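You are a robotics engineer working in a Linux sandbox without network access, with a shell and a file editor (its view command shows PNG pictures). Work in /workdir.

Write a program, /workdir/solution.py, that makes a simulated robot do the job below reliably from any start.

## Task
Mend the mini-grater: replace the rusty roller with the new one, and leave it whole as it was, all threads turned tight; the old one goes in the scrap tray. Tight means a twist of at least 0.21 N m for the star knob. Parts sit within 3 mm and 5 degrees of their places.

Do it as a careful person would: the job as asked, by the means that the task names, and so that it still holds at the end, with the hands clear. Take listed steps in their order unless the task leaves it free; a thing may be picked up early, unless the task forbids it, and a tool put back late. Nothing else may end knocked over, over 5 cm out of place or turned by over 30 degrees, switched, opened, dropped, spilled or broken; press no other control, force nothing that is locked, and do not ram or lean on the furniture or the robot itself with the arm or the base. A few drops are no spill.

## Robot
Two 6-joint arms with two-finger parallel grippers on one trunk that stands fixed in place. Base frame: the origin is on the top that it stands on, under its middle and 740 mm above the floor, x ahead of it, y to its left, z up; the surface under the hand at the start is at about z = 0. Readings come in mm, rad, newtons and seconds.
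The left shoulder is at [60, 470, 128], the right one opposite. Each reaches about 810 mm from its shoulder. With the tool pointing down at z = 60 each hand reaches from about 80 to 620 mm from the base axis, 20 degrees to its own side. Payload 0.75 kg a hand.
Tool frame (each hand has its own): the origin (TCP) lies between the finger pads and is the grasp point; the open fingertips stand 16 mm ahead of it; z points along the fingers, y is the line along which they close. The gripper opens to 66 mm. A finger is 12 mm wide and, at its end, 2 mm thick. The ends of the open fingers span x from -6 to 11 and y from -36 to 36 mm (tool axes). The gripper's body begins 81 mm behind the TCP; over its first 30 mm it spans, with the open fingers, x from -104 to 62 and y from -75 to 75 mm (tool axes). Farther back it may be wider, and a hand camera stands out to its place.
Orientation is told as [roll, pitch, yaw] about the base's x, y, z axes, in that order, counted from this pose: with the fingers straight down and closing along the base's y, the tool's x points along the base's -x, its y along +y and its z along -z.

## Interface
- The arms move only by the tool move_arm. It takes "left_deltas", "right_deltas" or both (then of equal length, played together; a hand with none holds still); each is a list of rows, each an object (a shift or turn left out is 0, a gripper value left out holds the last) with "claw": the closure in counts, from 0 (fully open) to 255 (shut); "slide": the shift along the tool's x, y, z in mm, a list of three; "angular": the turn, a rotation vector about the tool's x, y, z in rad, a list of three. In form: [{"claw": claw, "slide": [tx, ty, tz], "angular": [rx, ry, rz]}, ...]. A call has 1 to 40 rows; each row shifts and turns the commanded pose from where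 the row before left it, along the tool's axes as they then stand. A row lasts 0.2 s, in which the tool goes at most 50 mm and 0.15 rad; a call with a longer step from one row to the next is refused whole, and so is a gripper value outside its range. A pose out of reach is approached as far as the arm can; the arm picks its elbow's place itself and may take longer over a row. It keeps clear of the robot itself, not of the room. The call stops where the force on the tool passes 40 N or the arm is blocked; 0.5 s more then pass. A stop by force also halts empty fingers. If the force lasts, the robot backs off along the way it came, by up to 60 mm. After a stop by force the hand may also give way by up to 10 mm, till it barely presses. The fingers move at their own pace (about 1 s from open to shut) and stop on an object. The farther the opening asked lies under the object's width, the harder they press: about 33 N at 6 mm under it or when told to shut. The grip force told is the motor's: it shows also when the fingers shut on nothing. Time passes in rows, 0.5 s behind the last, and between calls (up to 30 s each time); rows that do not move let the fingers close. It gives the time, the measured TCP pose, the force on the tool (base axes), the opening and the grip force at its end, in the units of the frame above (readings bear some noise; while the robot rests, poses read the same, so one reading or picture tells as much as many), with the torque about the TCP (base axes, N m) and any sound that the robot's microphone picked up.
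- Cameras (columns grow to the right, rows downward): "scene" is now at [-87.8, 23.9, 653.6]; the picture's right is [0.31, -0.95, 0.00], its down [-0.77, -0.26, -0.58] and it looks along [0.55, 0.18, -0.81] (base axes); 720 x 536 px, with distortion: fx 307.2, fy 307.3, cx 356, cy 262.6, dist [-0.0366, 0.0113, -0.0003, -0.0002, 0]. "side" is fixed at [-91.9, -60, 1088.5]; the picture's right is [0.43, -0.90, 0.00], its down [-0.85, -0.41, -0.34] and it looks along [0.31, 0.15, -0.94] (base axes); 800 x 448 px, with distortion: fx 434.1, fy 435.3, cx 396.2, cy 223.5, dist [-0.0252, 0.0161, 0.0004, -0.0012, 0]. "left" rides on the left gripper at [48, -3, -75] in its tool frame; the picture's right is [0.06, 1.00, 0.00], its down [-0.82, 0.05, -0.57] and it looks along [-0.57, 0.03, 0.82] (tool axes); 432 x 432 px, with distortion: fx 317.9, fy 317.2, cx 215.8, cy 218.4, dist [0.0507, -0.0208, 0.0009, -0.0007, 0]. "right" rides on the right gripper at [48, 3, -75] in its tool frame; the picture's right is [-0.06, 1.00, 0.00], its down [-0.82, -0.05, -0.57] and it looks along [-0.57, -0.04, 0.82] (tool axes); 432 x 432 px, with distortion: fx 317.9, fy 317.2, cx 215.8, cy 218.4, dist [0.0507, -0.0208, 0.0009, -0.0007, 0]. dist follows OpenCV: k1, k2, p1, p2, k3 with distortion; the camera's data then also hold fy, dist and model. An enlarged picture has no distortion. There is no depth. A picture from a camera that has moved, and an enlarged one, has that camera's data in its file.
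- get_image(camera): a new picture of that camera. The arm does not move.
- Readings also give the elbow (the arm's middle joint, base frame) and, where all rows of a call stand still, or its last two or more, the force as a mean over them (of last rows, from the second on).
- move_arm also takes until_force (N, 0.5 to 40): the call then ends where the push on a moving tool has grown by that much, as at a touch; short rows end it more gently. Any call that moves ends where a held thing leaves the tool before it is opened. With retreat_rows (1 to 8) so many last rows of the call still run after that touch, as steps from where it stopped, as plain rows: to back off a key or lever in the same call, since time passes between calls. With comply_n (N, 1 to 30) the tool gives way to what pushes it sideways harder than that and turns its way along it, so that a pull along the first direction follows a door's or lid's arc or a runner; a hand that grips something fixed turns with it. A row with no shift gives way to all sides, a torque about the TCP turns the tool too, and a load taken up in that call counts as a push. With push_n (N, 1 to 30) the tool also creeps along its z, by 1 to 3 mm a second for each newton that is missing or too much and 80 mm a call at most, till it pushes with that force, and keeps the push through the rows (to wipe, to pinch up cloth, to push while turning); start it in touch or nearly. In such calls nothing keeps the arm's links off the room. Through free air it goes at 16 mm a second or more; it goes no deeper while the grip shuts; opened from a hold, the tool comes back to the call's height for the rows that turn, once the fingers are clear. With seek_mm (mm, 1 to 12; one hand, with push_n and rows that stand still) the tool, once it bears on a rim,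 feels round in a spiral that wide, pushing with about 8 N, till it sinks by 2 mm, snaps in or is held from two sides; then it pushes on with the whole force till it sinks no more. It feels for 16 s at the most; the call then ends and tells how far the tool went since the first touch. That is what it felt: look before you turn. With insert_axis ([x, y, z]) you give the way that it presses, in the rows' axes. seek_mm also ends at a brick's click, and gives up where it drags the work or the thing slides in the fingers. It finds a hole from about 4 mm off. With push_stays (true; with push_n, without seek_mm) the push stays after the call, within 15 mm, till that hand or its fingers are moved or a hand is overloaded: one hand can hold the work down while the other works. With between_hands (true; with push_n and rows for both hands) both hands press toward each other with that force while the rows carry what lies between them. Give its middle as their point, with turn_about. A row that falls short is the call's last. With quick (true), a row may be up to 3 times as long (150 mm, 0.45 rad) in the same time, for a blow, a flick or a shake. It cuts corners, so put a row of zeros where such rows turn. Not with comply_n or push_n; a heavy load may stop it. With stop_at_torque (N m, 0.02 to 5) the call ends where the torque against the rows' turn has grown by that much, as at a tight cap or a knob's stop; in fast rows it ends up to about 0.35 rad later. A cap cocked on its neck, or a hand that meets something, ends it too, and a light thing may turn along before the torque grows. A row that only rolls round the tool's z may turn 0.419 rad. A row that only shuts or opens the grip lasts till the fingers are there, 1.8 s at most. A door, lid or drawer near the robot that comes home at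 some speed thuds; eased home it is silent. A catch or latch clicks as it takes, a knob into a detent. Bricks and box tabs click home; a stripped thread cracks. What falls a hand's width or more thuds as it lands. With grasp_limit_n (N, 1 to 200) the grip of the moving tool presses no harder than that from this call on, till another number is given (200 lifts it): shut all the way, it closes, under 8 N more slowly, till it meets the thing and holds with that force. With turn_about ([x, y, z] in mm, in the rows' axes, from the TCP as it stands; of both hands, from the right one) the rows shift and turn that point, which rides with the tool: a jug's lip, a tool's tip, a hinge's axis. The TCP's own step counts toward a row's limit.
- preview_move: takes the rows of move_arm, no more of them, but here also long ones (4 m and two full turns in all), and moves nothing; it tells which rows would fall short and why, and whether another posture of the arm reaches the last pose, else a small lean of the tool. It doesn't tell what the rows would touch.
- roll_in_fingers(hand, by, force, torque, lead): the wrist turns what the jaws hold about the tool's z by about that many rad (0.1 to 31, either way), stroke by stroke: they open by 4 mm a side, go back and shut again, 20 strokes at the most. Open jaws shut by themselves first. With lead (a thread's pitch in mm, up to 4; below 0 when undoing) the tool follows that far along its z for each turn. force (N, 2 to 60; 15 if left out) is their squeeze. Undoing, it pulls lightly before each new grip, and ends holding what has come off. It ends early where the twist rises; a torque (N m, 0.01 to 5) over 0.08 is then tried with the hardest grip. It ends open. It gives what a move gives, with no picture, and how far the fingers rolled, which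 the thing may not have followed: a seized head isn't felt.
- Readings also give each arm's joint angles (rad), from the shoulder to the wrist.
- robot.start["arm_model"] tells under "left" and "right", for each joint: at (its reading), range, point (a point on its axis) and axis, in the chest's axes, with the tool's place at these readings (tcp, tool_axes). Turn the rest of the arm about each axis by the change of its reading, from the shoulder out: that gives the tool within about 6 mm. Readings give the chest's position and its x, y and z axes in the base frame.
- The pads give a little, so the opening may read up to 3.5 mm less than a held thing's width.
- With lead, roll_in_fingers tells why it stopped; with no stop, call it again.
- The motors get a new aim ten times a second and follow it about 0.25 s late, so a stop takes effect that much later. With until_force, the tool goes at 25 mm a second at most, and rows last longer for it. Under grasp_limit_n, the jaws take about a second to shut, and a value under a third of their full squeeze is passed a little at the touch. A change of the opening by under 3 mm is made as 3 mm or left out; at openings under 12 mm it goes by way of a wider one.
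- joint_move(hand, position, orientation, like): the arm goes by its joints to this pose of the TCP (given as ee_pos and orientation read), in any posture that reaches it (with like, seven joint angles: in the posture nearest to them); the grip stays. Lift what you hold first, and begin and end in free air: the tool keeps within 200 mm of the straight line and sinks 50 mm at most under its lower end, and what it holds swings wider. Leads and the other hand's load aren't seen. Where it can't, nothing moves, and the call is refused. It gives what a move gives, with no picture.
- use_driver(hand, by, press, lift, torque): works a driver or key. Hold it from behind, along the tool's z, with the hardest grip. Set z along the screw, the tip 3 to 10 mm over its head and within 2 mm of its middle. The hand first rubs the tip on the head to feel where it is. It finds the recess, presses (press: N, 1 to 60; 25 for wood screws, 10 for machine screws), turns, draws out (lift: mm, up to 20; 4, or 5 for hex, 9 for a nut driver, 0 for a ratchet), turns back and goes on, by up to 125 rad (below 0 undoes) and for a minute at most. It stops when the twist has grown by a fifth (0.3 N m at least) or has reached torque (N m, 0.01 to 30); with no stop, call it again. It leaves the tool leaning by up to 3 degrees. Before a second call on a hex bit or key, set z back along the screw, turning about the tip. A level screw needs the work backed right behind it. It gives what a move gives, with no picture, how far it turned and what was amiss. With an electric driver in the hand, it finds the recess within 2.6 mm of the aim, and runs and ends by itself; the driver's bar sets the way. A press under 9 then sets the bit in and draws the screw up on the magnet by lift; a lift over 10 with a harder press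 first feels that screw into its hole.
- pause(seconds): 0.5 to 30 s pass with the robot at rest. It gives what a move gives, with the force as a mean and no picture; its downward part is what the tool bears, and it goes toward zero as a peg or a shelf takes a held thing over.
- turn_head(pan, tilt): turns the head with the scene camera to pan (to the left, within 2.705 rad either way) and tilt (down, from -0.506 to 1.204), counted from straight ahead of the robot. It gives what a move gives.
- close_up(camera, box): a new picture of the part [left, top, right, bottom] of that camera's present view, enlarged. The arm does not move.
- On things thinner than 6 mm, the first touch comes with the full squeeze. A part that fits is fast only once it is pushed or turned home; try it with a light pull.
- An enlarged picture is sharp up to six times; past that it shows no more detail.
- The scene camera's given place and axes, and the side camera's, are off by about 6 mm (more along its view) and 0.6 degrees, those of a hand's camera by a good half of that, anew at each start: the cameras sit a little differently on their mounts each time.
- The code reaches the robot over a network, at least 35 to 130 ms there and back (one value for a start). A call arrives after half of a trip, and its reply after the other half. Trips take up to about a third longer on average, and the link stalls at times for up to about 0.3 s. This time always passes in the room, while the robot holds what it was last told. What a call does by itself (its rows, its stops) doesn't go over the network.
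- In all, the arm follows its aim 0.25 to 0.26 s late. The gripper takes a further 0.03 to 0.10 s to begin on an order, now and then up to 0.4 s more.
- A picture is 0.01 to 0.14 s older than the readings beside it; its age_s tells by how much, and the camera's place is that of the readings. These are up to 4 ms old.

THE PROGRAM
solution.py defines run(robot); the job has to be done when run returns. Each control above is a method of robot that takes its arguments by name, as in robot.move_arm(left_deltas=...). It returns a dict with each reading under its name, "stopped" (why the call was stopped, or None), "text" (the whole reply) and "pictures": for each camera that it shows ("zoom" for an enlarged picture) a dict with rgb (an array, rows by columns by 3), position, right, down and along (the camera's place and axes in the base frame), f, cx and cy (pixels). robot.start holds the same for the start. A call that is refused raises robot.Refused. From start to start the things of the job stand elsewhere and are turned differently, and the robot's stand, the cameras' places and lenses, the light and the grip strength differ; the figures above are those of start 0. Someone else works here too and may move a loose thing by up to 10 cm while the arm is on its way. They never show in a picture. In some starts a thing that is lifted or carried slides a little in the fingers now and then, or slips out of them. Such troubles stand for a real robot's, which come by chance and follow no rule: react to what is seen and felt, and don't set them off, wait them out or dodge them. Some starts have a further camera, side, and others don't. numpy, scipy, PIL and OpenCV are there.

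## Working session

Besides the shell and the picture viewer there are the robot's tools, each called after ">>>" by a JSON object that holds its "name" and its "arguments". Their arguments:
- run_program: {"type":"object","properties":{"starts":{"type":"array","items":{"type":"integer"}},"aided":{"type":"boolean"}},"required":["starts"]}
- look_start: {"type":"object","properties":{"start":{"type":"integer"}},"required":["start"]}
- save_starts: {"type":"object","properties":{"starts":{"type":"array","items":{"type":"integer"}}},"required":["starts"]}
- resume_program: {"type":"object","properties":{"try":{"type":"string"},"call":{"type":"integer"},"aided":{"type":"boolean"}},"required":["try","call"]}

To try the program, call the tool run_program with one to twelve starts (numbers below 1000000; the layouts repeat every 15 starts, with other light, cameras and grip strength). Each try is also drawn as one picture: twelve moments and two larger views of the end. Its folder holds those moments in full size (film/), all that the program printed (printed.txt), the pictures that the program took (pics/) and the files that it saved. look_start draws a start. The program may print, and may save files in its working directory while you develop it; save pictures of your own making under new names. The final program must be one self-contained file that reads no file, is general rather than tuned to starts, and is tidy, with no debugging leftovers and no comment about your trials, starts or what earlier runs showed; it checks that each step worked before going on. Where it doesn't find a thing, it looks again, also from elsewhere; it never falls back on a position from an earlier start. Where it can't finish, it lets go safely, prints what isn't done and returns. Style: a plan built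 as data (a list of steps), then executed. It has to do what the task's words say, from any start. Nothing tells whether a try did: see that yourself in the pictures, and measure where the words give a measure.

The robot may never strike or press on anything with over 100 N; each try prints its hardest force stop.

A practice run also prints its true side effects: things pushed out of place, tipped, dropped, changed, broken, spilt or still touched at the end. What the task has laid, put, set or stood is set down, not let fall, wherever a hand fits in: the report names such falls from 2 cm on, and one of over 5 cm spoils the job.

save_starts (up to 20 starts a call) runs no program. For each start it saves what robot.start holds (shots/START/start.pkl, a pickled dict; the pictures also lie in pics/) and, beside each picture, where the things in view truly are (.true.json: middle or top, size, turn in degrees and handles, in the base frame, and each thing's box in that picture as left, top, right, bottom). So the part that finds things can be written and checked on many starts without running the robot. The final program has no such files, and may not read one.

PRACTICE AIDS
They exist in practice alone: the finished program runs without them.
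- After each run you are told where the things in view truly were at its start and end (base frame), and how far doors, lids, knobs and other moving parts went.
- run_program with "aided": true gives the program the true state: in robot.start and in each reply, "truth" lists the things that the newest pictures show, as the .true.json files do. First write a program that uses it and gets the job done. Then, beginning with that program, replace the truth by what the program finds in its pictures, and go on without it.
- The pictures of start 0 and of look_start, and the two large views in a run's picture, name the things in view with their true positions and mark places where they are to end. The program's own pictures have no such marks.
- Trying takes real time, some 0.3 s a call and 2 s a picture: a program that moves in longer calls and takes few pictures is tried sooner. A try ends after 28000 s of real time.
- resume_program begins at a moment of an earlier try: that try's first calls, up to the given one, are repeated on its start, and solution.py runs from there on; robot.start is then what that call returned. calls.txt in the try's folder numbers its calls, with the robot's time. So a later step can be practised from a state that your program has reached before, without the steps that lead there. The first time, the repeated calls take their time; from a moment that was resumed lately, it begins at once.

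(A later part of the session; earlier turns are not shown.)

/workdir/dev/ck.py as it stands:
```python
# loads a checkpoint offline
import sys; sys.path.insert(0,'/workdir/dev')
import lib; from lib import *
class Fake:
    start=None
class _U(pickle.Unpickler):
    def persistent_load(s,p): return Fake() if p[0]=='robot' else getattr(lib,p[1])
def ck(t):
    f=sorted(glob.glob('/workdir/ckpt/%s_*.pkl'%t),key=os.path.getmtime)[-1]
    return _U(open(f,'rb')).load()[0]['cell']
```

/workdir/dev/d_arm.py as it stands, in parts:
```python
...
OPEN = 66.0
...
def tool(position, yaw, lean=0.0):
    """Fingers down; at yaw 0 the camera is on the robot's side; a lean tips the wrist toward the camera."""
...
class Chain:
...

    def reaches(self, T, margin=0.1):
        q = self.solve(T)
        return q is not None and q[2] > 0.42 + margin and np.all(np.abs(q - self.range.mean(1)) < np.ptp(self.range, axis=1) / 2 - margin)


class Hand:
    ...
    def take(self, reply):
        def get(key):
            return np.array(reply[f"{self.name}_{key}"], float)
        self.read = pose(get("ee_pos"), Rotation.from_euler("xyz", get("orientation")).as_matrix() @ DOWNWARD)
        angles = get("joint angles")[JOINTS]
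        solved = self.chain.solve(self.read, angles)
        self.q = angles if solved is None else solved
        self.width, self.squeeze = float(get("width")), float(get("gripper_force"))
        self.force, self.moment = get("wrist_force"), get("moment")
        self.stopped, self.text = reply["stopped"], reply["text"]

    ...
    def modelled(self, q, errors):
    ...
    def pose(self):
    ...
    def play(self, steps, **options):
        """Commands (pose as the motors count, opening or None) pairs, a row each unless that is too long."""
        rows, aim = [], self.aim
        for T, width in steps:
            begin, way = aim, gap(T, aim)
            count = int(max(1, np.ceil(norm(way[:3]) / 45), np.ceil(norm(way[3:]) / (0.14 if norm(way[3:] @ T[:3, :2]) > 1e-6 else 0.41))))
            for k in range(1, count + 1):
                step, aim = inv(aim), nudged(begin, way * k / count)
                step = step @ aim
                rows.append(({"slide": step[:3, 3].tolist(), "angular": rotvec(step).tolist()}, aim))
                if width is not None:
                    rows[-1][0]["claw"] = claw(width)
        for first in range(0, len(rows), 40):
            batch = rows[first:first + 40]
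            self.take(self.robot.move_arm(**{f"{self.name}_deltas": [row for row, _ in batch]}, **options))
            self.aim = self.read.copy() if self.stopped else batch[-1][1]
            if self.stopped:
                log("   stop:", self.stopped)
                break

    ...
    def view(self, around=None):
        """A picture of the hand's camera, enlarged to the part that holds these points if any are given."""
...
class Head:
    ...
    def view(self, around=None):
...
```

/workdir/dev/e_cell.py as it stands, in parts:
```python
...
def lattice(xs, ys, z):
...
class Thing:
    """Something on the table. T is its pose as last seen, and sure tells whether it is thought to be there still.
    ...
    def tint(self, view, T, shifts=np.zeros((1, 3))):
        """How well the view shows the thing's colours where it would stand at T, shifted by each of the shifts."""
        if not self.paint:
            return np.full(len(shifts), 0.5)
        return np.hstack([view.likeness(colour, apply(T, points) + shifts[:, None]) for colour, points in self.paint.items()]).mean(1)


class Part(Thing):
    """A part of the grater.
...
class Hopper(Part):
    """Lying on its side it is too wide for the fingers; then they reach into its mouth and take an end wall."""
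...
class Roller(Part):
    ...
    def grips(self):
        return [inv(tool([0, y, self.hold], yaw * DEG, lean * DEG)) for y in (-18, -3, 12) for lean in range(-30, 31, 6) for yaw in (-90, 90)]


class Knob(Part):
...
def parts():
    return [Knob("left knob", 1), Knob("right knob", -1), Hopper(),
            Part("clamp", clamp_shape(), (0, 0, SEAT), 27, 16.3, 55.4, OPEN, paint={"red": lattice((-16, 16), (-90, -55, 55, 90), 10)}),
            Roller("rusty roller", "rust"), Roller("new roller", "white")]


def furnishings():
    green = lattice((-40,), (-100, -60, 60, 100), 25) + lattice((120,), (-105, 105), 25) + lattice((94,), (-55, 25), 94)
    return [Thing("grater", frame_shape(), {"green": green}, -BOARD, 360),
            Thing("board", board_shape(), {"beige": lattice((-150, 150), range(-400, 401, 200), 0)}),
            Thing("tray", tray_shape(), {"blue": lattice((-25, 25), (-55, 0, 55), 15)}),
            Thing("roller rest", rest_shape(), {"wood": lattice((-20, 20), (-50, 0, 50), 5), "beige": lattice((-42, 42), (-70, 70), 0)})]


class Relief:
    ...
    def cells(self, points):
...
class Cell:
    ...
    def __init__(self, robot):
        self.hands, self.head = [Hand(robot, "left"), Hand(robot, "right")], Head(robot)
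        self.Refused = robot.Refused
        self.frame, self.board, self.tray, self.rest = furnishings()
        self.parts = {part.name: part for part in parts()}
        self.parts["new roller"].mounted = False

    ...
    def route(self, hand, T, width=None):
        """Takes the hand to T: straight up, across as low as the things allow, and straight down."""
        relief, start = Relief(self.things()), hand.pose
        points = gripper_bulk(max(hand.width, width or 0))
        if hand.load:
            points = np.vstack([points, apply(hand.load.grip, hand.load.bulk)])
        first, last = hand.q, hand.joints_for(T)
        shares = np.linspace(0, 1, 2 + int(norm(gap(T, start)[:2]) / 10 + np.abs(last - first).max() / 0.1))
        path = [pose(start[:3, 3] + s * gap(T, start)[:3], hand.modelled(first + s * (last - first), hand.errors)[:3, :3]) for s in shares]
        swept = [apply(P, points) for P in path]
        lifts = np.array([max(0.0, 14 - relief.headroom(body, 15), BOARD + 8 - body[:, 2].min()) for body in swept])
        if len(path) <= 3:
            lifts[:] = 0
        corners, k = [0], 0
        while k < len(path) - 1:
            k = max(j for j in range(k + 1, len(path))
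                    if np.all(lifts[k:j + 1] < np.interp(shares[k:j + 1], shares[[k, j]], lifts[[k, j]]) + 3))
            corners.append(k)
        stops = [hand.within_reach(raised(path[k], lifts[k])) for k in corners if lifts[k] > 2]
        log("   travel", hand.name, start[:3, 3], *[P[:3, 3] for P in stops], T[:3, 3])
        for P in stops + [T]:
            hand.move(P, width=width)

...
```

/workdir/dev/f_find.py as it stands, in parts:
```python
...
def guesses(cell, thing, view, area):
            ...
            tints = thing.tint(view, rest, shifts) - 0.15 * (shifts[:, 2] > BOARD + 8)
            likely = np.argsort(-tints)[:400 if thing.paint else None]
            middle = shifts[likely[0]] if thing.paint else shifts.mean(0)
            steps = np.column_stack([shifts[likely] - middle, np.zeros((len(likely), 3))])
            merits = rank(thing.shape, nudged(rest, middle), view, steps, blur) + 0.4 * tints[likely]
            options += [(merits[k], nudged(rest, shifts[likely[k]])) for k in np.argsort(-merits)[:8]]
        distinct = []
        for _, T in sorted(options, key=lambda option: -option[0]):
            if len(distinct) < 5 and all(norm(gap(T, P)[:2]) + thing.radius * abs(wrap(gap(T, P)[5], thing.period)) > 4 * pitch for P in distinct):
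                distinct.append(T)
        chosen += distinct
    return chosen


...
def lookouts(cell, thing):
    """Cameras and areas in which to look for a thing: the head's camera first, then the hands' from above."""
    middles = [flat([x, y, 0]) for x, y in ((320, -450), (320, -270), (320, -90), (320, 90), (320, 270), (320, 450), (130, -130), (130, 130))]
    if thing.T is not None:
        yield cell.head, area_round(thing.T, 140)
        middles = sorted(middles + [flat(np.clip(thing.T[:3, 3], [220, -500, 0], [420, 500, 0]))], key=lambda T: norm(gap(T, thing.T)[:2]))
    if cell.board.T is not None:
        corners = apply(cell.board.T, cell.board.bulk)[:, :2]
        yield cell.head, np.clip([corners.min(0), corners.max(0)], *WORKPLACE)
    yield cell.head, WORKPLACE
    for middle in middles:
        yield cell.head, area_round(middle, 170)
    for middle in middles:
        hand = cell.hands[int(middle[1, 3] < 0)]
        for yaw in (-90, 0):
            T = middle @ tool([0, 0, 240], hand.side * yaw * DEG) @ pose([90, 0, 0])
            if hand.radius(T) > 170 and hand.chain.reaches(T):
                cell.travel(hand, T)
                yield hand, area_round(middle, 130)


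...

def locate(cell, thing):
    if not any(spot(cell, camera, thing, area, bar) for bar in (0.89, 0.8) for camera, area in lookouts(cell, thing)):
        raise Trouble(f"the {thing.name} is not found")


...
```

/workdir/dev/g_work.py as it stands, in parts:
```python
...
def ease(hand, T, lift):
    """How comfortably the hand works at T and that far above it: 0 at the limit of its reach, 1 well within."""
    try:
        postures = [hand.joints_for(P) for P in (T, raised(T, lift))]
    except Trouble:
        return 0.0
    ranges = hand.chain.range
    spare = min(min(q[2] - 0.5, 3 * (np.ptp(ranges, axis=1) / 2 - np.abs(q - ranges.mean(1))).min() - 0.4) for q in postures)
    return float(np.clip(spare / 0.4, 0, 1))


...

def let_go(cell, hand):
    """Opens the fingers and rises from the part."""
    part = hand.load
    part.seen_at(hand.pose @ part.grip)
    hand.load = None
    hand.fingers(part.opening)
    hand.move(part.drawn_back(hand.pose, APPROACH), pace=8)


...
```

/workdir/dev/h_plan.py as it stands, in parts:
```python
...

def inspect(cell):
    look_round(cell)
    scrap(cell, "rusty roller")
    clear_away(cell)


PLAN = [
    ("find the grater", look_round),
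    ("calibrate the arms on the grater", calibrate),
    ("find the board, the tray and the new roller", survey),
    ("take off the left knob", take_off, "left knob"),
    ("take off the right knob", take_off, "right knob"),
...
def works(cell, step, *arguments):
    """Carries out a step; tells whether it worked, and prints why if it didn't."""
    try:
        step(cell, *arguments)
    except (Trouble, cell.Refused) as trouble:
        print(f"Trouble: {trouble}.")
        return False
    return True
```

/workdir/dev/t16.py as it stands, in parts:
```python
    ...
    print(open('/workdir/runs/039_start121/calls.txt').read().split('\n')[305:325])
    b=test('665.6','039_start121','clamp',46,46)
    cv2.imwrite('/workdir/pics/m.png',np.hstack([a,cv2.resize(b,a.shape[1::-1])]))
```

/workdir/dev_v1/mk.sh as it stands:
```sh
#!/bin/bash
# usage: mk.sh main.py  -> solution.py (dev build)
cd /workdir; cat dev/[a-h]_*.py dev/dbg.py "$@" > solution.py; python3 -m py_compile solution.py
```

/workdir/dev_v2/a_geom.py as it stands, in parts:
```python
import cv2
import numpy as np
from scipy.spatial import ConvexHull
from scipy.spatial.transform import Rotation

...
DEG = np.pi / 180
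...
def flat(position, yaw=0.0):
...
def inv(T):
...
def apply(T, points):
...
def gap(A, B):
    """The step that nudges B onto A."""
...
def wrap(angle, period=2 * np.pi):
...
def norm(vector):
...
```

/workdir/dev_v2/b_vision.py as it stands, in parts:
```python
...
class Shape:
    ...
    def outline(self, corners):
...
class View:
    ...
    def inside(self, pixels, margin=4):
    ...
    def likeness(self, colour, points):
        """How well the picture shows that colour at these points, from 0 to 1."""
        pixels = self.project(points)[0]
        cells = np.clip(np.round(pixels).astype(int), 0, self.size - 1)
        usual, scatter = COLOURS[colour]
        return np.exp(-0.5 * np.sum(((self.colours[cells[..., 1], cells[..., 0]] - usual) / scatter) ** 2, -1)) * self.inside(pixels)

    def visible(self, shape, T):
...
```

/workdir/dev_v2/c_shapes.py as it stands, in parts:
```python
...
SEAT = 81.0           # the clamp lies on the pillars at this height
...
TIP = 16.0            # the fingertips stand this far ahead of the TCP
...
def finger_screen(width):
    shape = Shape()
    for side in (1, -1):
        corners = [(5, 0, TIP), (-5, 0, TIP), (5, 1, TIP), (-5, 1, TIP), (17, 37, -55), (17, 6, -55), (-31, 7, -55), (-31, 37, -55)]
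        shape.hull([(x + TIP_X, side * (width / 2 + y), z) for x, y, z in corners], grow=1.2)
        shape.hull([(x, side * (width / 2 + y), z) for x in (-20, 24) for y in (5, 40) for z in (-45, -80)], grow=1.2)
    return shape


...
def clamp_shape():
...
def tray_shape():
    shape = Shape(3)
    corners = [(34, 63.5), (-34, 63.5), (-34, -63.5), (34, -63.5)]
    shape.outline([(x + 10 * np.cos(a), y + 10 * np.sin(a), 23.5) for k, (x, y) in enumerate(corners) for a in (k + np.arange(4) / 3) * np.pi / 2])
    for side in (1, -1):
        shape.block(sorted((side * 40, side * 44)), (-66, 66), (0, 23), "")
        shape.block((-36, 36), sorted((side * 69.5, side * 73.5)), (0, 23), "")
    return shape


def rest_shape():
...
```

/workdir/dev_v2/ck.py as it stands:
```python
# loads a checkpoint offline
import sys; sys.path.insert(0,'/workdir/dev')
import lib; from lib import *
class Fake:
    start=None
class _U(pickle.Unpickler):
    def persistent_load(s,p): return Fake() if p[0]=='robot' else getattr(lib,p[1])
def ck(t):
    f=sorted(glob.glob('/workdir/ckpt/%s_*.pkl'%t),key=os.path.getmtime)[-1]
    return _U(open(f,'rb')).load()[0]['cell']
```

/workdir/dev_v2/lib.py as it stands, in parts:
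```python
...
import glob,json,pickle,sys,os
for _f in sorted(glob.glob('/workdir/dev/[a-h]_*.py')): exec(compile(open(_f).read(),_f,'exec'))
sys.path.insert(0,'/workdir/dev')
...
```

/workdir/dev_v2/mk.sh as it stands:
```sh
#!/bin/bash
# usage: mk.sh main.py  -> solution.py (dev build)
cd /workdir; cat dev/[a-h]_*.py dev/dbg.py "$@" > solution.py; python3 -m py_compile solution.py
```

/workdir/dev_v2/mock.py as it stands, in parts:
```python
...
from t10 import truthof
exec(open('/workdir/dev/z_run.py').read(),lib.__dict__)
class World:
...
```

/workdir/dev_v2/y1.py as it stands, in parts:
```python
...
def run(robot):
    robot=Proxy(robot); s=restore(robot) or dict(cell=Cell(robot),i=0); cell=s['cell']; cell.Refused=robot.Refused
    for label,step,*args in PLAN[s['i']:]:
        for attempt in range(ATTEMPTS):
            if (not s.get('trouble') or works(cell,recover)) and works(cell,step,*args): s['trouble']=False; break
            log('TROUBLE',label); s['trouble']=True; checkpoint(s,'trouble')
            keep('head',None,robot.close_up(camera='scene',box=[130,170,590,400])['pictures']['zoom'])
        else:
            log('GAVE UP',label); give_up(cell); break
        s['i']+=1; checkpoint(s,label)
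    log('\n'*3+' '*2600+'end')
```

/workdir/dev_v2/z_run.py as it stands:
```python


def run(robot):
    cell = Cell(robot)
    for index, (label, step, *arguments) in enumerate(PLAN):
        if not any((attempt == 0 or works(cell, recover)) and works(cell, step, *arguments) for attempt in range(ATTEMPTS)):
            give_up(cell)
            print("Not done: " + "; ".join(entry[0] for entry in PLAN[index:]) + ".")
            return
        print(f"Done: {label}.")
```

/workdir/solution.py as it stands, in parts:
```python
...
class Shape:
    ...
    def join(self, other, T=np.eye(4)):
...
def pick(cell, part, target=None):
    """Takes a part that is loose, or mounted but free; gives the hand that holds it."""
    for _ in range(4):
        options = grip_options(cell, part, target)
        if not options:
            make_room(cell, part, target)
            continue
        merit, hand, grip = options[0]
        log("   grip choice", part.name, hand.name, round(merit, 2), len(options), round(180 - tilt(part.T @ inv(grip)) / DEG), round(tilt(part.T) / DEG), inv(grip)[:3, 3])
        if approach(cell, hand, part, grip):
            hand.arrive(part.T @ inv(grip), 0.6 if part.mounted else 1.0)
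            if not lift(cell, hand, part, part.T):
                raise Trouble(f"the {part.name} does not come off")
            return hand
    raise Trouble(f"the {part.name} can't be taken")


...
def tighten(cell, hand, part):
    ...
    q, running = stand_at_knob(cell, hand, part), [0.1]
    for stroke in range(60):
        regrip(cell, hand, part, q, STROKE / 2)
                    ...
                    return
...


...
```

View /workdir/pics/m.png

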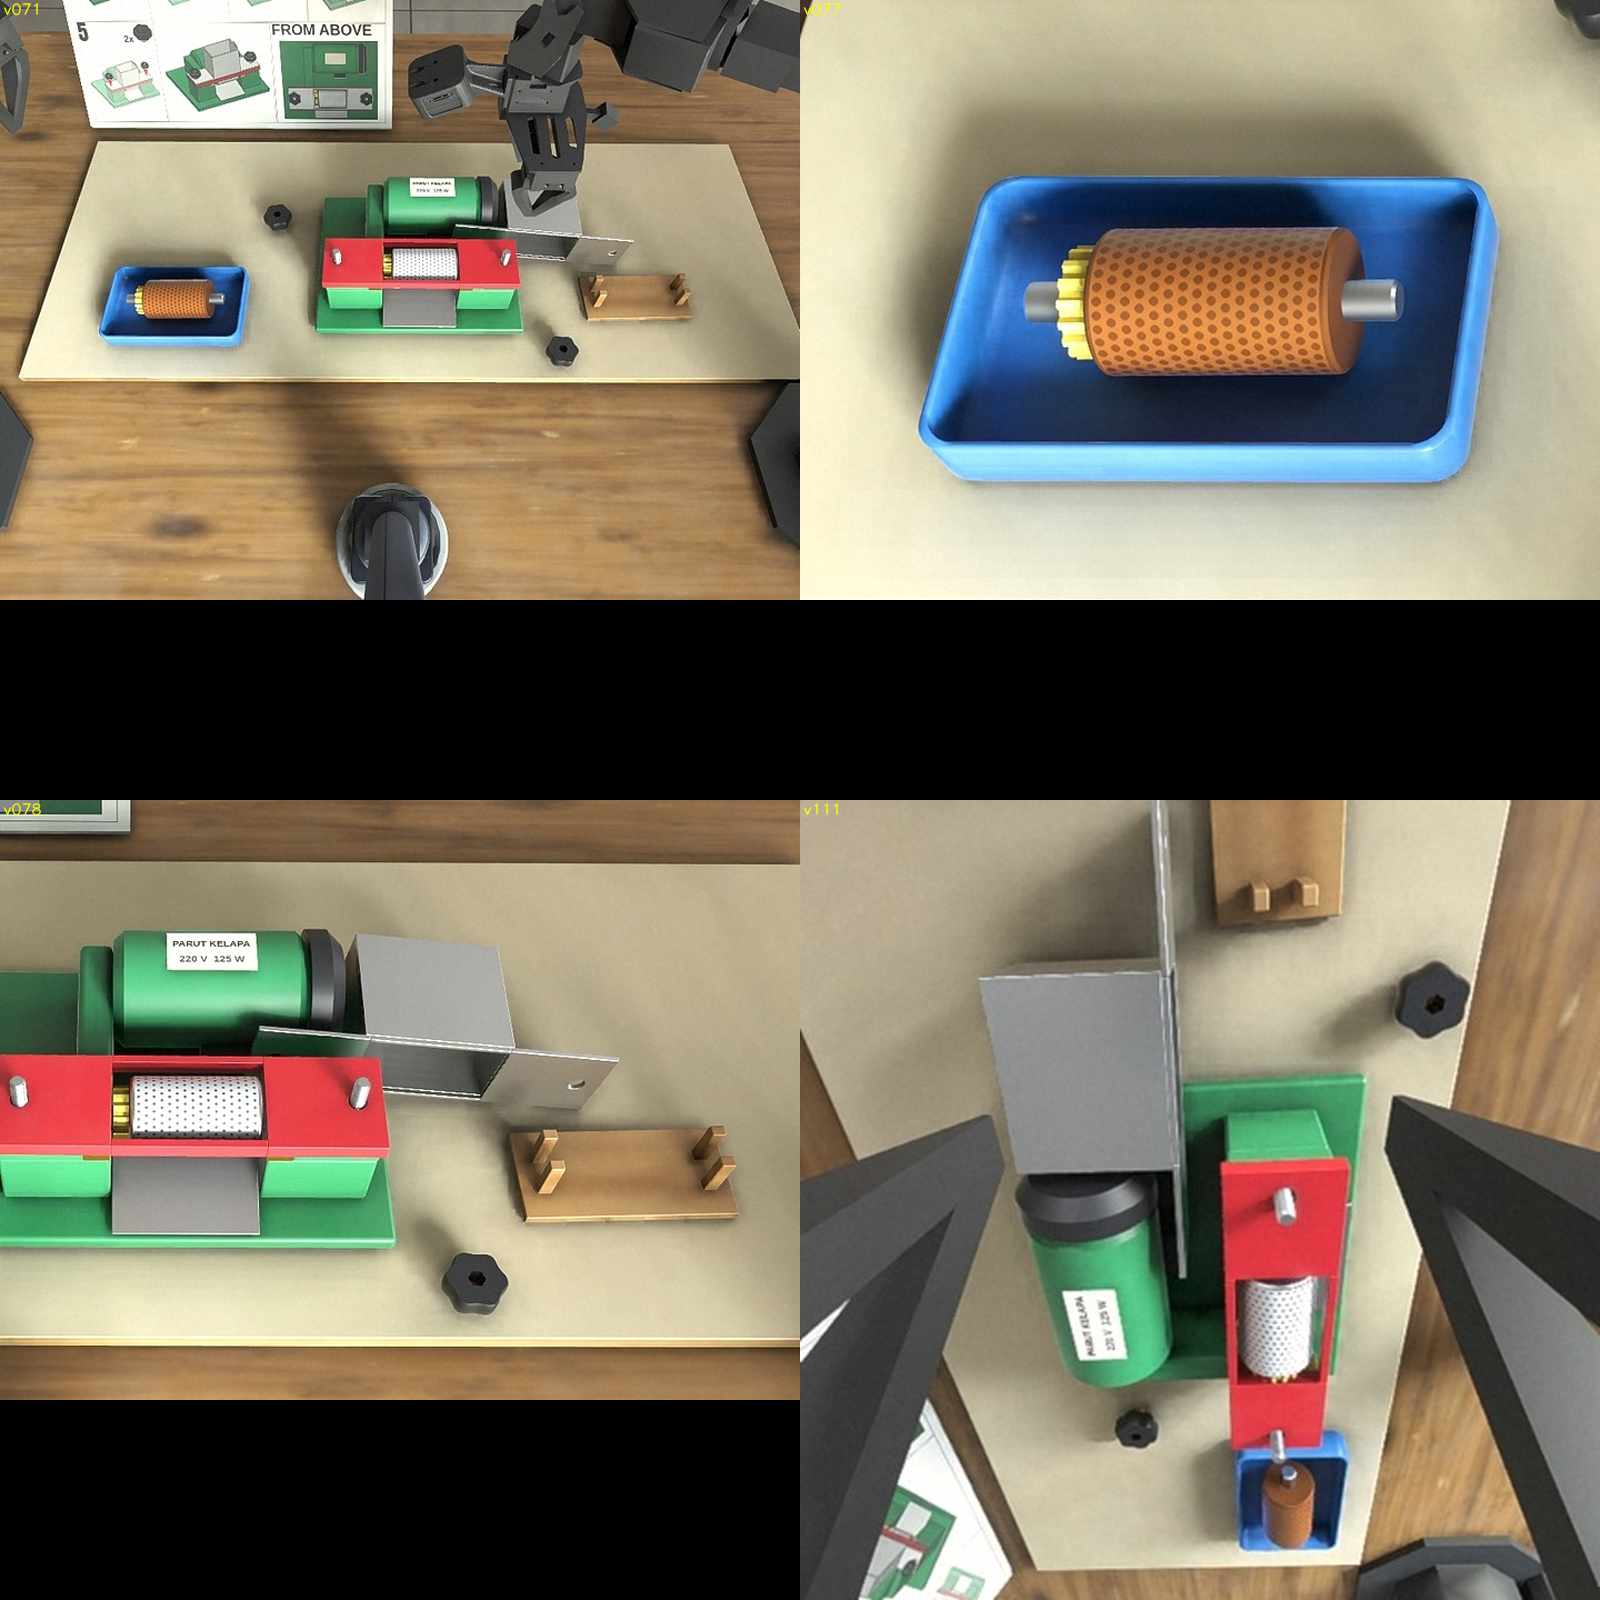

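```bash
cd /workdir; sed -i "s/'clamp',46,46/'clamp',47,47/; /calls.txt/d" dev/t16.py; OMP_NUM_THREADS=1 python3 dev/t16.py
```

```text
   find hopper [1.14 0.9  0.85 0.8  0.77] [  1.14   0.94 242.    90.9 ]
10.306531190872192 [ 350.84 -168.26   49.16] 90.89670707478454 [([348.0, -169.0, 49.0], 90)]
[(np.float64(2.08), 'right', 43), (np.float64(1.29), 'right', 53)]
   find clamp [1.06 0.88 0.86 0.79 0.68] [  1.06   0.88 484.    37.72] [  0.91   0.93 159.    53.79] [  0.86   0.82 494.    51.45]
7.63853120803833 [293.49 223.49  86.28] 37.71594034991988 [([299.0, 221.0, 72.0], 37)]
[(np.float64(2.7), 'left', 38), (np.float64(2.48), 'left', 38)]
```

View /workdir/pics/m.png

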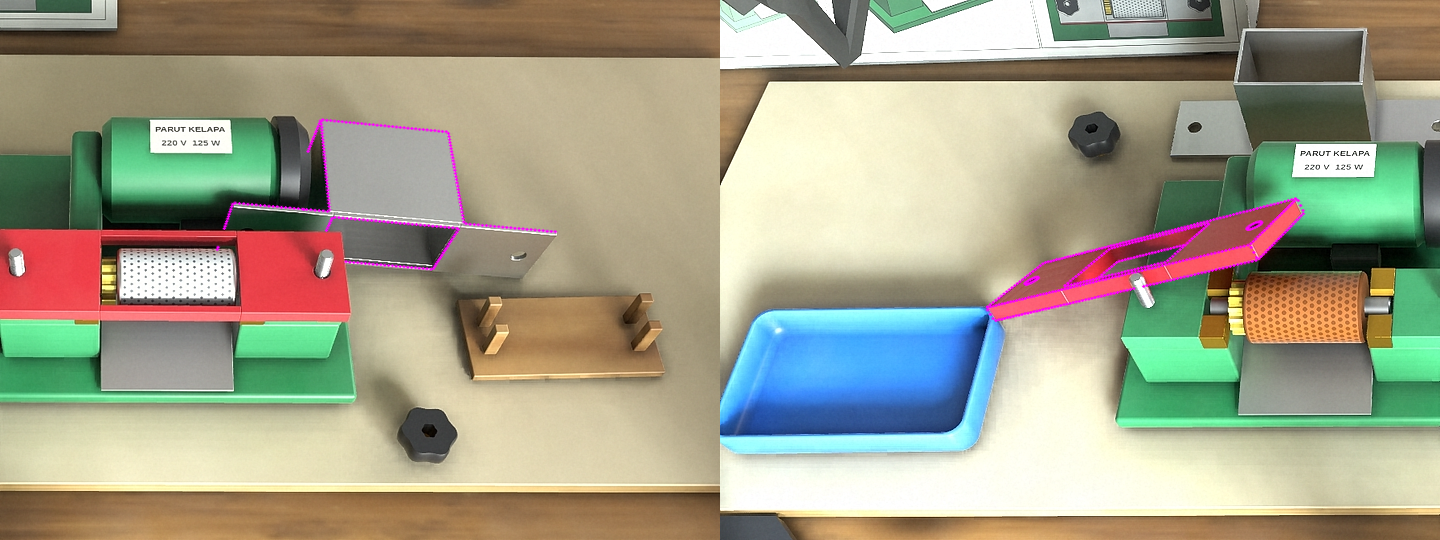

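```bash
cd /workdir; OMP_NUM_THREADS=1 timeout 550 python3 dev/mock.py plain c | tail -32 | cut -c1-250; dev/mk.sh dev/y1.py; sed -n 425,429p runs/039_start123/calls.txt
```

```text
Done: turn the right knob tight.
Done: look the work over with the hands clear.
554 {'left knob': [0.0, 0.0, -0.06, -0.0, -0.0], 'right knob': [0.0, 0.0, -0.06, 0.0, 0.0], 'hopper': [0.0, -0.0, 0.0, 0.0, -0.0], 'clamp': [0.0, -0.0, 0.0, -0.0, 0.0], 'rusty roller': [-20.0, 270.0, -36.75, -0.0, -0.0], 'new roller': [0.0, -0.7, 0.0
===== c
Done: find the grater.
Done: calibrate the arms on the grater.
Done: find the board, the tray and the new roller.
Done: take off the left knob.
Done: take off the right knob.
   grip choice hopper right 1.41 2 0 0 [ 0.  0. 66.]
*** slip hopper
Trouble: the hopper slipped out of the fingers.
   grip choice hopper right 1.4 2 0 0 [ 0.  0. 66.]
Done: take off the hopper.
   grip choice clamp right 1.17 4 0 0 [ 0.   0.  16.3]
Done: take off the clamp.
   grip choice rusty roller left 2.78 92 0 0 [ 0. 12.  4.]
Done: lay the rusty roller in the scrap tray.
   grip choice new roller right 2.75 46 0 0 [ 0. -3.  4.]
Done: put in the new roller.
   grip choice clamp right 3.13 2 0 0 [ 0.   0.  16.3]
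Done: put on the clamp.
   grip choice hopper right 3.37 2 0 0 [ 0.  0. 66.]
Done: put on the hopper.
   grip choice left knob left 3.42 97 0 0 [ 0.  0. 21.]
Done: put on the left knob.
Done: turn the left knob tight.
   grip choice right knob right 3.28 104 0 0 [ 0.  0. 21.]
Done: put on the right knob.
Done: turn the right knob tight.
Done: look the work over with the hands clear.
559 {'left knob': [0.0, 0.0, -0.06, -0.0, -0.0], 'right knob': [0.0, 0.0, -0.06, -0.0, -0.0], 'hopper': [0.0, 0.0, 0.0, -0.0, 0.0], 'clamp': [0.0, 0.0, 0.0, -0.0, 0.0], 'rusty roller': [-20.0, 270.0, -36.75, 0.0, -0.0], 'new roller': [0.0, -0.7, 0.0,
425 796.6 s move_arm
426 798.8 s move_arm
427 800.4 s move_arm
428 800.6 s close_up
429 802.4 s move_arm
```

>>> {"name": "resume_program", "arguments": {"try": "039_start123", "call": 427, "aided": true}}

```text
start 123: the program ran to its end; ended at 1512 s after 343 calls; force stops 0; side effects: none; picture: runs/040_start123/film.png
truly, at the start (base frame, mm): new roller middle [220.0, -265.0, 33.0], turned 86.0 degrees; red bearing clamp middle [265.0, -30.0, 86.0], turned -90.0 degrees; steel hopper middle [265.0, -30.0, 128.0], turned -90.0 degrees; star knob middle [265.0, 58.0, 104.0], turned -90.0 degrees; star knob middle [265.0, -118.0, 104.0], turned -90.0 degrees; rusty roller middle [266.0, -30.0, 74.0], turned -90.0 degrees; scrap tray top [245.0, 240.0, 16.0], turned -90.0 degrees; green grater frame middle [307.0, -30.0, 60.0], turned -90.0 degrees; roller rest middle [265.0, -280.0, 29.0], turned -90.0 degrees; beige work board middle [335.0, -30.0, 6.0], turned -90.0 degrees; scrap tray middle [245.0, 240.0, 25.0], turned -90.0 degrees
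truly, at the end (base frame, mm): new roller middle [265.0, -30.0, 74.0], turned -90.0 degrees; red bearing clamp middle [264.0, -30.0, 85.0], turned -90.0 degrees; steel hopper middle [265.0, -29.0, 128.0], turned -90.0 degrees; star knob middle [265.0, 58.0, 104.0], turned 94.0 degrees; star knob middle [265.0, -118.0, 104.0], turned 78.0 degrees; rusty roller middle [247.0, 239.0, 37.0], turned -89.0 degrees; scrap tray top [245.0, 240.0, 16.0], turned -90.0 degrees; roller rest middle [263.0, -279.0, 29.0], turned -88.0 degrees; scrap tray middle [245.0, 240.0, 25.0], turned -90.0 degrees; green grater frame middle [307.0, -30.0, 60.0], turned -90.0 degrees; grater leaflet middle [635.0, 210.0, 133.0], turned -90.0 degrees; beige work board middle [335.0, -30.0, 6.0], turned -90.0 degrees
                                                                                                                                                                                                                                                                                                                                                                                                                                                                                                                                                                                                                                                                                                                                                                                                                                                                                                                                                                                                                                                                                                                                                                                                                                                                                                                                                                                                                                                                                                                                                                                                                                                          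                                                                                                                                                                                                                                                                                                                                                                                                                                                                                                                                                                                                                                                                                                                                                                                                                                                                                                                                      end
```

```bash
cd /workdir; head -60 runs/040_start123/printed.txt | cut -c1-210; grep -E "Trouble|^==" runs/040_start123/printed.txt; python3 dev/tr.py runs/040_start123 hopper
```

```text
restore /workdir/ckpt/800.4_300.4_335.2_279.7_295.7_-127.2_188.7.pkl 800.4_300.2_335.3_279.6_295.7_-127.5_188.5
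   travel right [ 300.16 -124.69  234.65] [ 300. -330.  280.]
   grater 0.86 [ 0.45 -0.14 -0.13 -0.06 -0.06 -0.12]
   still tray 0.96 140 [ 2.65  2.54 -1.54  0.52  1.08 -0.04]
   still roller rest 0.84 305 [-0.7  -0.41 -1.66 -0.14  0.51  1.64]
   still left knob 0.88 138 [ 1.79  0.73 -2.72 -0.64  1.53  0.14]
   still right knob 0.93 130 [ 1.96 -1.94 -2.83  0.87  1.85 -0.16]
   still rusty roller 0.87 245 [-0.52 -0.35  0.68 -1.83  0.01 -1.24]
   find hopper [1.14 0.89 0.88 0.85 0.85] [  1.16   0.96 243.    90.88]
   grip choice hopper right 2.08 2 43 91 [  3.59 -41.05  77.46]
   travel right [ 297.18 -330.26  280.74] [ 414.27 -213.22   95.77] [ 414.27 -213.22   66.43]
   sight hopper 0.96 191 0.46 0.5 [-1.76 -1.23 -1.14  0.37 -0.74  0.28]
   sight hopper 0.96 172 0.42 0.5 [-0.34 -0.11  0.28  0.23 -0.    0.14]
   lined up in 1 [ 0.66 -0.53 -0.04 -0.17 -0.03]
   draw 2.0,0.7,4.8|-8 0.1,0.0,8.4|-5 0.7,0.8,16.1|-8
   grip hopper 2.0 [0.88, 0.88] 101 [ 0.21 -0.28  0.15  1.1  -0.22  0.47]
   travel right [ 387.68 -209.24   54.44] [ 387.68 -209.24  120.75] [ 327.01 -393.82  117.92]
   grip hopper 2.0 [0.94, 0.94] 100 [-0.97 -0.58  1.15  0.1   0.46 -0.26]
   lower 0.8,-0.4,4.7|3 0.4,-0.0,0.7|7 0.4,-0.2,0.4|13
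   sight hopper 1.0 104 0.26 0.5 [-0.85  0.81  0.27  1.07  0.17  0.88]
   grip choice hopper right 3.22 2 0 0 [ 0.  0. 66.]
   travel right [ 327.56 -396.18  126.01] [ 305.4  -397.36  129.5 ] [ 286.01 -398.39  117.16] [ 286.01 -398.39  114.16]
   sight hopper 0.97 295 0.7 0.5 [-1.68 -2.45  1.42 -0.01  0.4   0.14]
   sight hopper 0.94 294 0.7 0.5 [ 0.   -0.36 -0.41 -0.07  0.36 -0.  ]
   lined up in 4 [-0.29  0.61 -0.38 -0.27  0.24]
   draw -1.1,0.1,4.7|-12 -1.0,0.0,10.2|-11 -1.4,-0.2,16.0|-12
   grip hopper 51.5 [0.89, 0.89] 312 [-0.25 -0.31 -0.23 -0.23  0.18  0.01]
   travel right [ 283.07 -401.03   96.78] [ 281.86 -371.02  125.47] [ 274.16 -179.01  188.47] [268.14 -28.99 200.43]
   bearings right [270.37 -29.54 197.27] 0.85 352 [ 1.34 -0.78  0.3  -0.09 -0.35  0.15]
   grip hopper 51.5 [0.91, 0.91] 302 [-0.46 -0.71 -0.52 -0.11 -0.15  0.06]
   lined up in 0 [-0.54 -0.36  0.27 -0.14  0.12]
   bearings right [269.05 -29.37 185.83] 0.8 394 [-0.46 -0.33  0.55  0.11 -0.07  0.1 ]
   grip hopper 51.5 [0.92, 0.92] 308 [-0.11  0.25  1.07  0.12  0.12  0.08]
   cross 0.92 [ 0.18 -0.06 -0.33 -0.18 -0.15 -0.06] 0.96 222 [ 0.78  0.34 -0.12  0.66 -0.03  0.02]
   lined up in 11 [ 0.07 -0.15 -0.01  0.29 -0.01]
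   sink [-0.28  0.79 -2.48 -0.08 -0.16  0.12] -0.5
   grip hopper 51.5 [0.93, 0.93] 312 [-0.61 -0.37 -0.63 -0.06 -0.85 -0.06]
   lower 0.2,0.2,5.1|0 0.8,0.4,0.7|3 0.6,0.6,0.2|8
   bearings right [269.32 -26.44 195.32] 0.75 440 [-0.07  0.43 -0.29  0.01 -0.08 -0.34]
   sight hopper 0.84 291 0.68 0.5 [ 0.52  1.12  0.38 -0.17  0.05 -0.3 ]
== call 504 t 899.3 v 24 put on the hopper
   grip choice left knob left 3.43 91 0 0 [ 0.  0. 21.]
   travel right [269.34 -26.07 195.05] [ 300. -330.  280.]
   travel left [297.97 333.19 280.23] [369.68 139.91  68.87]
   sight left knob 0.75 127 1.0 0.81 [ 0.59 -0.49 -1.04  1.13  1.06 -0.02]
   sight left knob 0.74 127 1.0 0.78 [-0.18  0.23  0.35  0.77  0.78  0.07]
   lined up in 0 [ 0.44 -0.35 -0.15 -0.15  0.02]
   draw -0.4,-0.7,6.6|-8 -0.3,-1.3,11.4|-10 -1.1,-0.9,17.7|-8
   grip left knob 31.9 [0.72, 0.72] 121 [ 0.62  0.35 -0.46 -0.15  1.63 -0.03]
   travel left [368.13 138.95  48.36] [317.81  99.02 119.68] [267.48  59.1  152.01]
   bearings left [268.1   59.32 152.08] 0.88 491 [ 0.65 -0.45  0.24 -0.07 -0.23  0.05]
   grip left knob 31.9 [0.71, 0.71] 119 [-0.37 -0.77  0.11 -0.24 -0.06  0.24]
   lined up in 0 [ 0.43 -0.22 -0.33 -0.24  0.15]
   bearings left [267.62  60.03 137.68] 0.83 441 [-0.56 -0.31  0.16  0.19  0.07 -0.09]
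   grip left knob 31.9 [0.71, 0.71] 122 [ 0.45  0.71  0.33  0.11 -0.46 -0.41]
   lined up in 8 [-0.28 -0.   -0.09  0.04 -0.1 ]
   sink [-0.46 -1.09 -3.16  0.13 -0.02 -0.  ] 0.1
   grip left knob 31.9 [0.66, 0.66] 121 [-0.51  0.1  -0.04 -0.01  0.56  0.14]
   lower -0.1,-1.5,0.8|4
   bearings left [266.22  59.27 153.98] 0.9 356 [-0.35 -0.94 -0.47  0.41  0.04  0.06]
== call 504 t 899.3 v 24 put on the hopper
== call 540 t 942.1 v 34 put on the left knob
== call 636 t 1208.0 v 37 turn the left knob tight
== call 672 t 1251.8 v 47 put on the right knob
== call 761 t 1502.5 v 50 turn the right knob tight
== call 770 t 1512.1 v 54 look the work over with the hands clear
v001 call 430 head  steel hopper [348.0, -169.0, 49.0] yaw -91.0 tilt 90
v011 call 449 right [ 388. -209.   54.] steel hopper [348.0, -168.0, 65.0] yaw -91.0 tilt 90
v012 call 452 right [ 327. -392.  116.] steel hopper [283.0, -397.0, 77.0] yaw 0.0 tilt 1
v013 call 460 right [ 328. -396.  126.] steel hopper [283.0, -400.0, 50.0] yaw 0.0 tilt 0
v016 call 476 right [ 283. -401.   97.] steel hopper [281.0, -401.0, 65.0] yaw 0.0 tilt 0
v017 call 480 right [270. -30. 197.] steel hopper [268.0, -32.0, 168.0] yaw -90.0 tilt 1
v019 call 483 right [269. -29. 186.] steel hopper [266.0, -30.0, 155.0] yaw -90.0 tilt 2
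v022 call 498 right [267. -27. 170.] steel hopper [264.0, -29.0, 139.0] yaw -90.0 tilt 1
v023 call 505 right [269. -26. 195.] steel hopper [266.0, -29.0, 128.0] yaw -90.0 tilt 0
```

```bash
cd /workdir; python3 - <<'E'
def sub(fn,a,b):
    s=open(fn).read(); assert s.count(a)==1,(fn,a,s.count(a)); open(fn,'w').write(s.replace(a,b))
sub('dev/a_geom.py','import cv2\n','''"""Mends the mini-grater: swaps its rusty roller for the new one and leaves it whole and tight.

Things are found by fitting their known shapes to the edges in the pictures. The grater serves as the landmark
on which the arms correct their readings. PLAN, near the end, lists the steps, and run carries them out.
"""
import cv2
''')
sub('dev/h_plan.py','''    except (Trouble, cell.Refused) as trouble:
''','''    except Exception as trouble:  # whatever goes wrong, the hands must still get to let go safely
''')
sub('dev/e_cell.py','''        self.Refused = robot.Refused
''','')
E
cat > dev/final.py <<'E'
# builds the tidy solution.py
import glob,re,ast
src=''
for f in sorted(glob.glob('/workdir/dev/[a-h]_*.py'))+['/workdir/dev/z_run.py']:
    src+=open(f).read().strip('\n')+'\n\n\n'
lines=[l for l in src.rstrip('\n').split('\n') if not re.match(r'\s*(log\(|keep\(|trail = \[\]|trail\.append\()',l)]
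src='\n'.join(lines)+'\n'
for a,b in (('for stroke in range(60)','for _ in range(60)'),('merit, hand, grip = options[0]','_, hand, grip = options[0]')):
    assert src.count(a)==1,a; src=src.replace(a,b)
src=re.sub(r'\n{4,}','\n\n\n',src)
tree=ast.parse(src)
import builtins
defined=set(dir(builtins))|{n.id for n in ast.walk(tree) if isinstance(n,ast.Name) and isinstance(n.ctx,ast.Store)}|{n.name for n in ast.walk(tree) if isinstance(n,(ast.FunctionDef,ast.ClassDef,ast.ExceptHandler))}|{a.arg for a in ast.walk(tree) if isinstance(a,ast.arg)}|{'cv2','np','ConvexHull','Rotation'}
used={n.id for n in ast.walk(tree) if isinstance(n,ast.Name) and isinstance(n.ctx,ast.Load)}
attrs={n.attr for n in ast.walk(tree) if isinstance(n,ast.Attribute) and isinstance(n.ctx,ast.Load)}
print('undefined',used-defined)
print('unused defs',{n.name for n in ast.walk(tree) if isinstance(n,(ast.FunctionDef,ast.ClassDef))}-used-attrs)
print('unused attrs',{n.attr for n in ast.walk(tree) if isinstance(n,ast.Attribute) and isinstance(n.ctx,ast.Store)}-attrs)
for fn in ast.walk(tree):
    if isinstance(fn,ast.FunctionDef):
        st={n.id for n in ast.walk(fn) if isinstance(n,ast.Name) and isinstance(n.ctx,ast.Store)}|{a.arg for a in fn.args.args}; ld={n.id for n in ast.walk(fn) if isinstance(n,ast.Name) and isinstance(n.ctx,ast.Load)}
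        if st-ld-{'_','self'}: print('unused in',fn.name,st-ld-{'_','self'})
print('long',[(i+1,len(l)) for i,l in enumerate(src.split('\n')) if len(l)>130])
open('/workdir/solution.py','w').write(src); print(len(lines),'lines')
E
python3 dev/final.py; grep -n -E "log|keep\(|show6|truth|open\(|pickle" solution.py
```

```text
undefined set()
unused defs set()
unused attrs {'text'}
unused in let_go {'cell'}
unused in back_off {'cell'}
unused in twins {'T'}
unused in spin {'T'}
long [(269, 133), (435, 132), (548, 147), (631, 138), (732, 139), (1027, 134), (1100, 142), (1131, 136), (1140, 137), (1246, 139), (1344, 147), (1399, 142), (1402, 139)]
1974 lines
237:        level = np.log(cv2.GaussianBlur(self.rgb.astype(np.float32), (0, 0), 0.8) + 25)
```

```bash
cd /workdir; python3 - <<'E'
def sub(fn,a,b,n=1):
    fn='dev/'+fn; s=open(fn).read(); assert s.count(a)==n,(fn,a,s.count(a)); open(fn,'w').write(s.replace(a,b))
sub('d_arm.py','self.stopped, self.text = reply["stopped"], reply["text"]','self.stopped = reply["stopped"]')
sub('g_work.py','let_go(cell, hand)','let_go(hand)',2)
sub('h_plan.py','let_go(cell, hand)','let_go(hand)',2)
sub('b_vision.py','''        return np.exp(-0.5 * np.sum(((self.colours[cells[..., 1], cells[..., 0]] - usual) / scatter) ** 2, -1)) * self.inside(pixels)
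''','''        off = (self.colours[cells[..., 1], cells[..., 0]] - usual) / scatter
        return np.exp(-0.5 * np.sum(off ** 2, -1)) * self.inside(pixels)
''')
sub('c_shapes.py','''        corners = [(5, 0, TIP), (-5, 0, TIP), (5, 1, TIP), (-5, 1, TIP), (17, 37, -55), (17, 6, -55), (-31, 7, -55), (-31, 37, -55)]
''','''        corners = [(5, 0, TIP), (-5, 0, TIP), (5, 1, TIP), (-5, 1, TIP),
                   (17, 37, -55), (17, 6, -55), (-31, 7, -55), (-31, 37, -55)]
''')
sub('c_shapes.py','''    shape.outline([(x + 10 * np.cos(a), y + 10 * np.sin(a), 23.5) for k, (x, y) in enumerate(corners) for a in (k + np.arange(4) / 3) * np.pi / 2])
''','''    shape.outline([(x + 10 * np.cos(a), y + 10 * np.sin(a), 23.5)
                   for k, (x, y) in enumerate(corners) for a in (k + np.arange(4) / 3) * np.pi / 2])
''')
sub('d_arm.py','''        return q is not None and q[2] > 0.42 + margin and np.all(np.abs(q - self.range.mean(1)) < np.ptp(self.range, axis=1) / 2 - margin)
''','''        return q is not None and q[2] > 0.42 + margin and np.all((q > self.range[:, 0] + margin) & (q < self.range[:, 1] - margin))
'''.replace("        return q is not None and q[2] > 0.42 + margin and np.all((q > self.range[:, 0] + margin) & (q < self.range[:, 1] - margin))\n",
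"        return q is not None and q[2] > 0.42 + margin and self.spare(q) > margin\n"))
sub('d_arm.py','''    def reaches(self, T, margin=0.1):''','''    def spare(self, q):
        """How far the joint that is nearest to an end of its range stays from it."""
        return min((q - self.range[:, 0]).min(), (self.range[:, 1] - q).min())

    def reaches(self, T, margin=0.1):''')
sub('g_work.py','''    ranges = hand.chain.range
    spare = min(min(q[2] - 0.5, 3 * (np.ptp(ranges, axis=1) / 2 - np.abs(q - ranges.mean(1))).min() - 0.4) for q in postures)
''','''    spare = min(min(q[2] - 0.5, 3 * hand.chain.spare(q) - 0.4) for q in postures)
''')
sub('d_arm.py','''            count = int(max(1, np.ceil(norm(way[:3]) / 45), np.ceil(norm(way[3:]) / (0.14 if norm(way[3:] @ T[:3, :2]) > 1e-6 else 0.41))))
''','''            most = 0.14 if norm(way[3:] @ T[:3, :2]) > 1e-6 else 0.41
            count = int(max(1, np.ceil(norm(way[:3]) / 45), np.ceil(norm(way[3:]) / most)))
''')
sub('e_cell.py','''        return np.hstack([view.likeness(colour, apply(T, points) + shifts[:, None]) for colour, points in self.paint.items()]).mean(1)
''','''        likeness = [view.likeness(colour, apply(T, points) + shifts[:, None]) for colour, points in self.paint.items()]
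        return np.hstack(likeness).mean(1)
''')
sub('e_cell.py','''        return [inv(tool([0, y, self.hold], yaw * DEG, lean * DEG)) for y in (-18, -3, 12) for lean in range(-30, 31, 6) for yaw in (-90, 90)]
''','''        return [inv(tool([0, y, self.hold], yaw * DEG, lean * DEG))
                for y in (-18, -3, 12) for lean in range(-30, 31, 6) for yaw in (-90, 90)]
''')
sub('e_cell.py','''    return [Knob("left knob", 1), Knob("right knob", -1), Hopper(),
            Part("clamp", clamp_shape(), (0, 0, SEAT), 27, 16.3, 55.4, OPEN, paint={"red": lattice((-16, 16), (-90, -55, 55, 90), 10)}),
''','''    red = lattice((-16, 16), (-90, -55, 55, 90), 10)
    return [Knob("left knob", 1), Knob("right knob", -1), Hopper(),
            Part("clamp", clamp_shape(), (0, 0, SEAT), 27, 16.3, 55.4, OPEN, paint={"red": red}),
''')
sub('e_cell.py','''            Thing("roller rest", rest_shape(), {"wood": lattice((-20, 20), (-50, 0, 50), 5), "beige": lattice((-42, 42), (-70, 70), 0)})]
''','''            Thing("roller rest", rest_shape(), {"wood": lattice((-20, 20), (-50, 0, 50), 5),
                                                "beige": lattice((-42, 42), (-70, 70), 0)})]
''')
sub('e_cell.py','''        path = [pose(start[:3, 3] + s * gap(T, start)[:3], hand.modelled(first + s * (last - first), hand.errors)[:3, :3]) for s in shares]
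''','''        path = [pose(start[:3, 3] + s * gap(T, start)[:3], hand.modelled(first + s * (last - first), hand.errors)[:3, :3])
                for s in shares]
''')
sub('f_find.py','''            if len(distinct) < 5 and all(norm(gap(T, P)[:2]) + thing.radius * abs(wrap(gap(T, P)[5], thing.period)) > 4 * pitch for P in distinct):
''','''            apart = (norm(gap(T, P)[:2]) + thing.radius * abs(wrap(gap(T, P)[5], thing.period)) for P in distinct)
            if len(distinct) < 5 and all(distance > 4 * pitch for distance in apart):
''')
sub('f_find.py','''    middles = [flat([x, y, 0]) for x, y in ((320, -450), (320, -270), (320, -90), (320, 90), (320, 270), (320, 450), (130, -130), (130, 130))]
''','''    middles = [flat(point) for point in lattice((320,), range(-450, 451, 180), 0) + lattice((130,), (-130, 130), 0)]
''')
sub('f_find.py','''        middles = sorted(middles + [flat(np.clip(thing.T[:3, 3], [220, -500, 0], [420, 500, 0]))], key=lambda T: norm(gap(T, thing.T)[:2]))
''','''        middles.append(flat(np.clip(thing.T[:3, 3], [220, -500, 0], [420, 500, 0])))
        middles.sort(key=lambda T: norm(gap(T, thing.T)[:2]))
''')
sub('f_find.py','''def locate(cell, thing):
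''','''def locate(cell, thing):
    """Looks from one place after another; a poor likeness counts only once no good one has been found anywhere."""
''')
sub('h_plan.py','''def inspect(cell):
''','''def inspect(cell):
    """With the hands out of the way: is the grater still there, and the rusty roller still in the tray?"""
''')
E
python3 dev/final.py; sed -i 's/; cell.Refused=robot.Refused//' dev/y1.py; OMP_NUM_THREADS=1 timeout 560 python3 dev/mock.py a b | grep -v -E "^Done|grip choice" | cut -c1-330
```

```text
undefined set()
unused defs set()
unused attrs set()
unused in back_off {'cell'}
unused in put_down_here {'cell'}
unused in twins {'T'}
unused in spin {'T'}
long []
1990 lines
===== a
*** slip new roller
Trouble: the new roller slipped out of the fingers.
*** moved right knob
*** slip left knob
Trouble: the left knob slipped out of the fingers.
623 {'left knob': [0.0, 0.0, -0.06, 0.0, 0.0], 'right knob': [0.0, 0.0, -0.06, 0.0, 0.0], 'hopper': [-0.0, 0.0, 0.0, -0.0, 0.0], 'clamp': [0.0, 0.0, 0.0, -0.0, -0.0], 'rusty roller': [-20.0, 270.0, -36.75, -0.0, 0.0], 'new roller': [0.0, -0.7, 0.0, 0.0, -0.0]} {'left knob': np.float64(-17.499320630471335), 'right knob': np.float
===== b
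*** slip rusty roller
Trouble: the rusty roller slipped out of the fingers.
*** slip right knob
Trouble: the right knob slipped out of the fingers.
616 {'left knob': [0.0, 0.0, -0.06, -0.0, -0.0], 'right knob': [0.0, 0.0, -0.06, 0.0, 0.0], 'hopper': [-0.0, -0.0, -0.0, -0.0, -0.0], 'clamp': [-0.0, -0.0, 0.0, 0.0, 0.0], 'rusty roller': [-20.0, 270.0, -36.75, 0.0, 0.0], 'new roller': [-0.0, -0.7, 0.0, -0.0, 0.0]} {'left knob': np.float64(-17.499319706313358), 'right knob': np.
```

```bash
cd /workdir; python3 dev/final.py | tail -1; cp solution.py dev/final_v1.py.txt
```

```text
1990 lines
```

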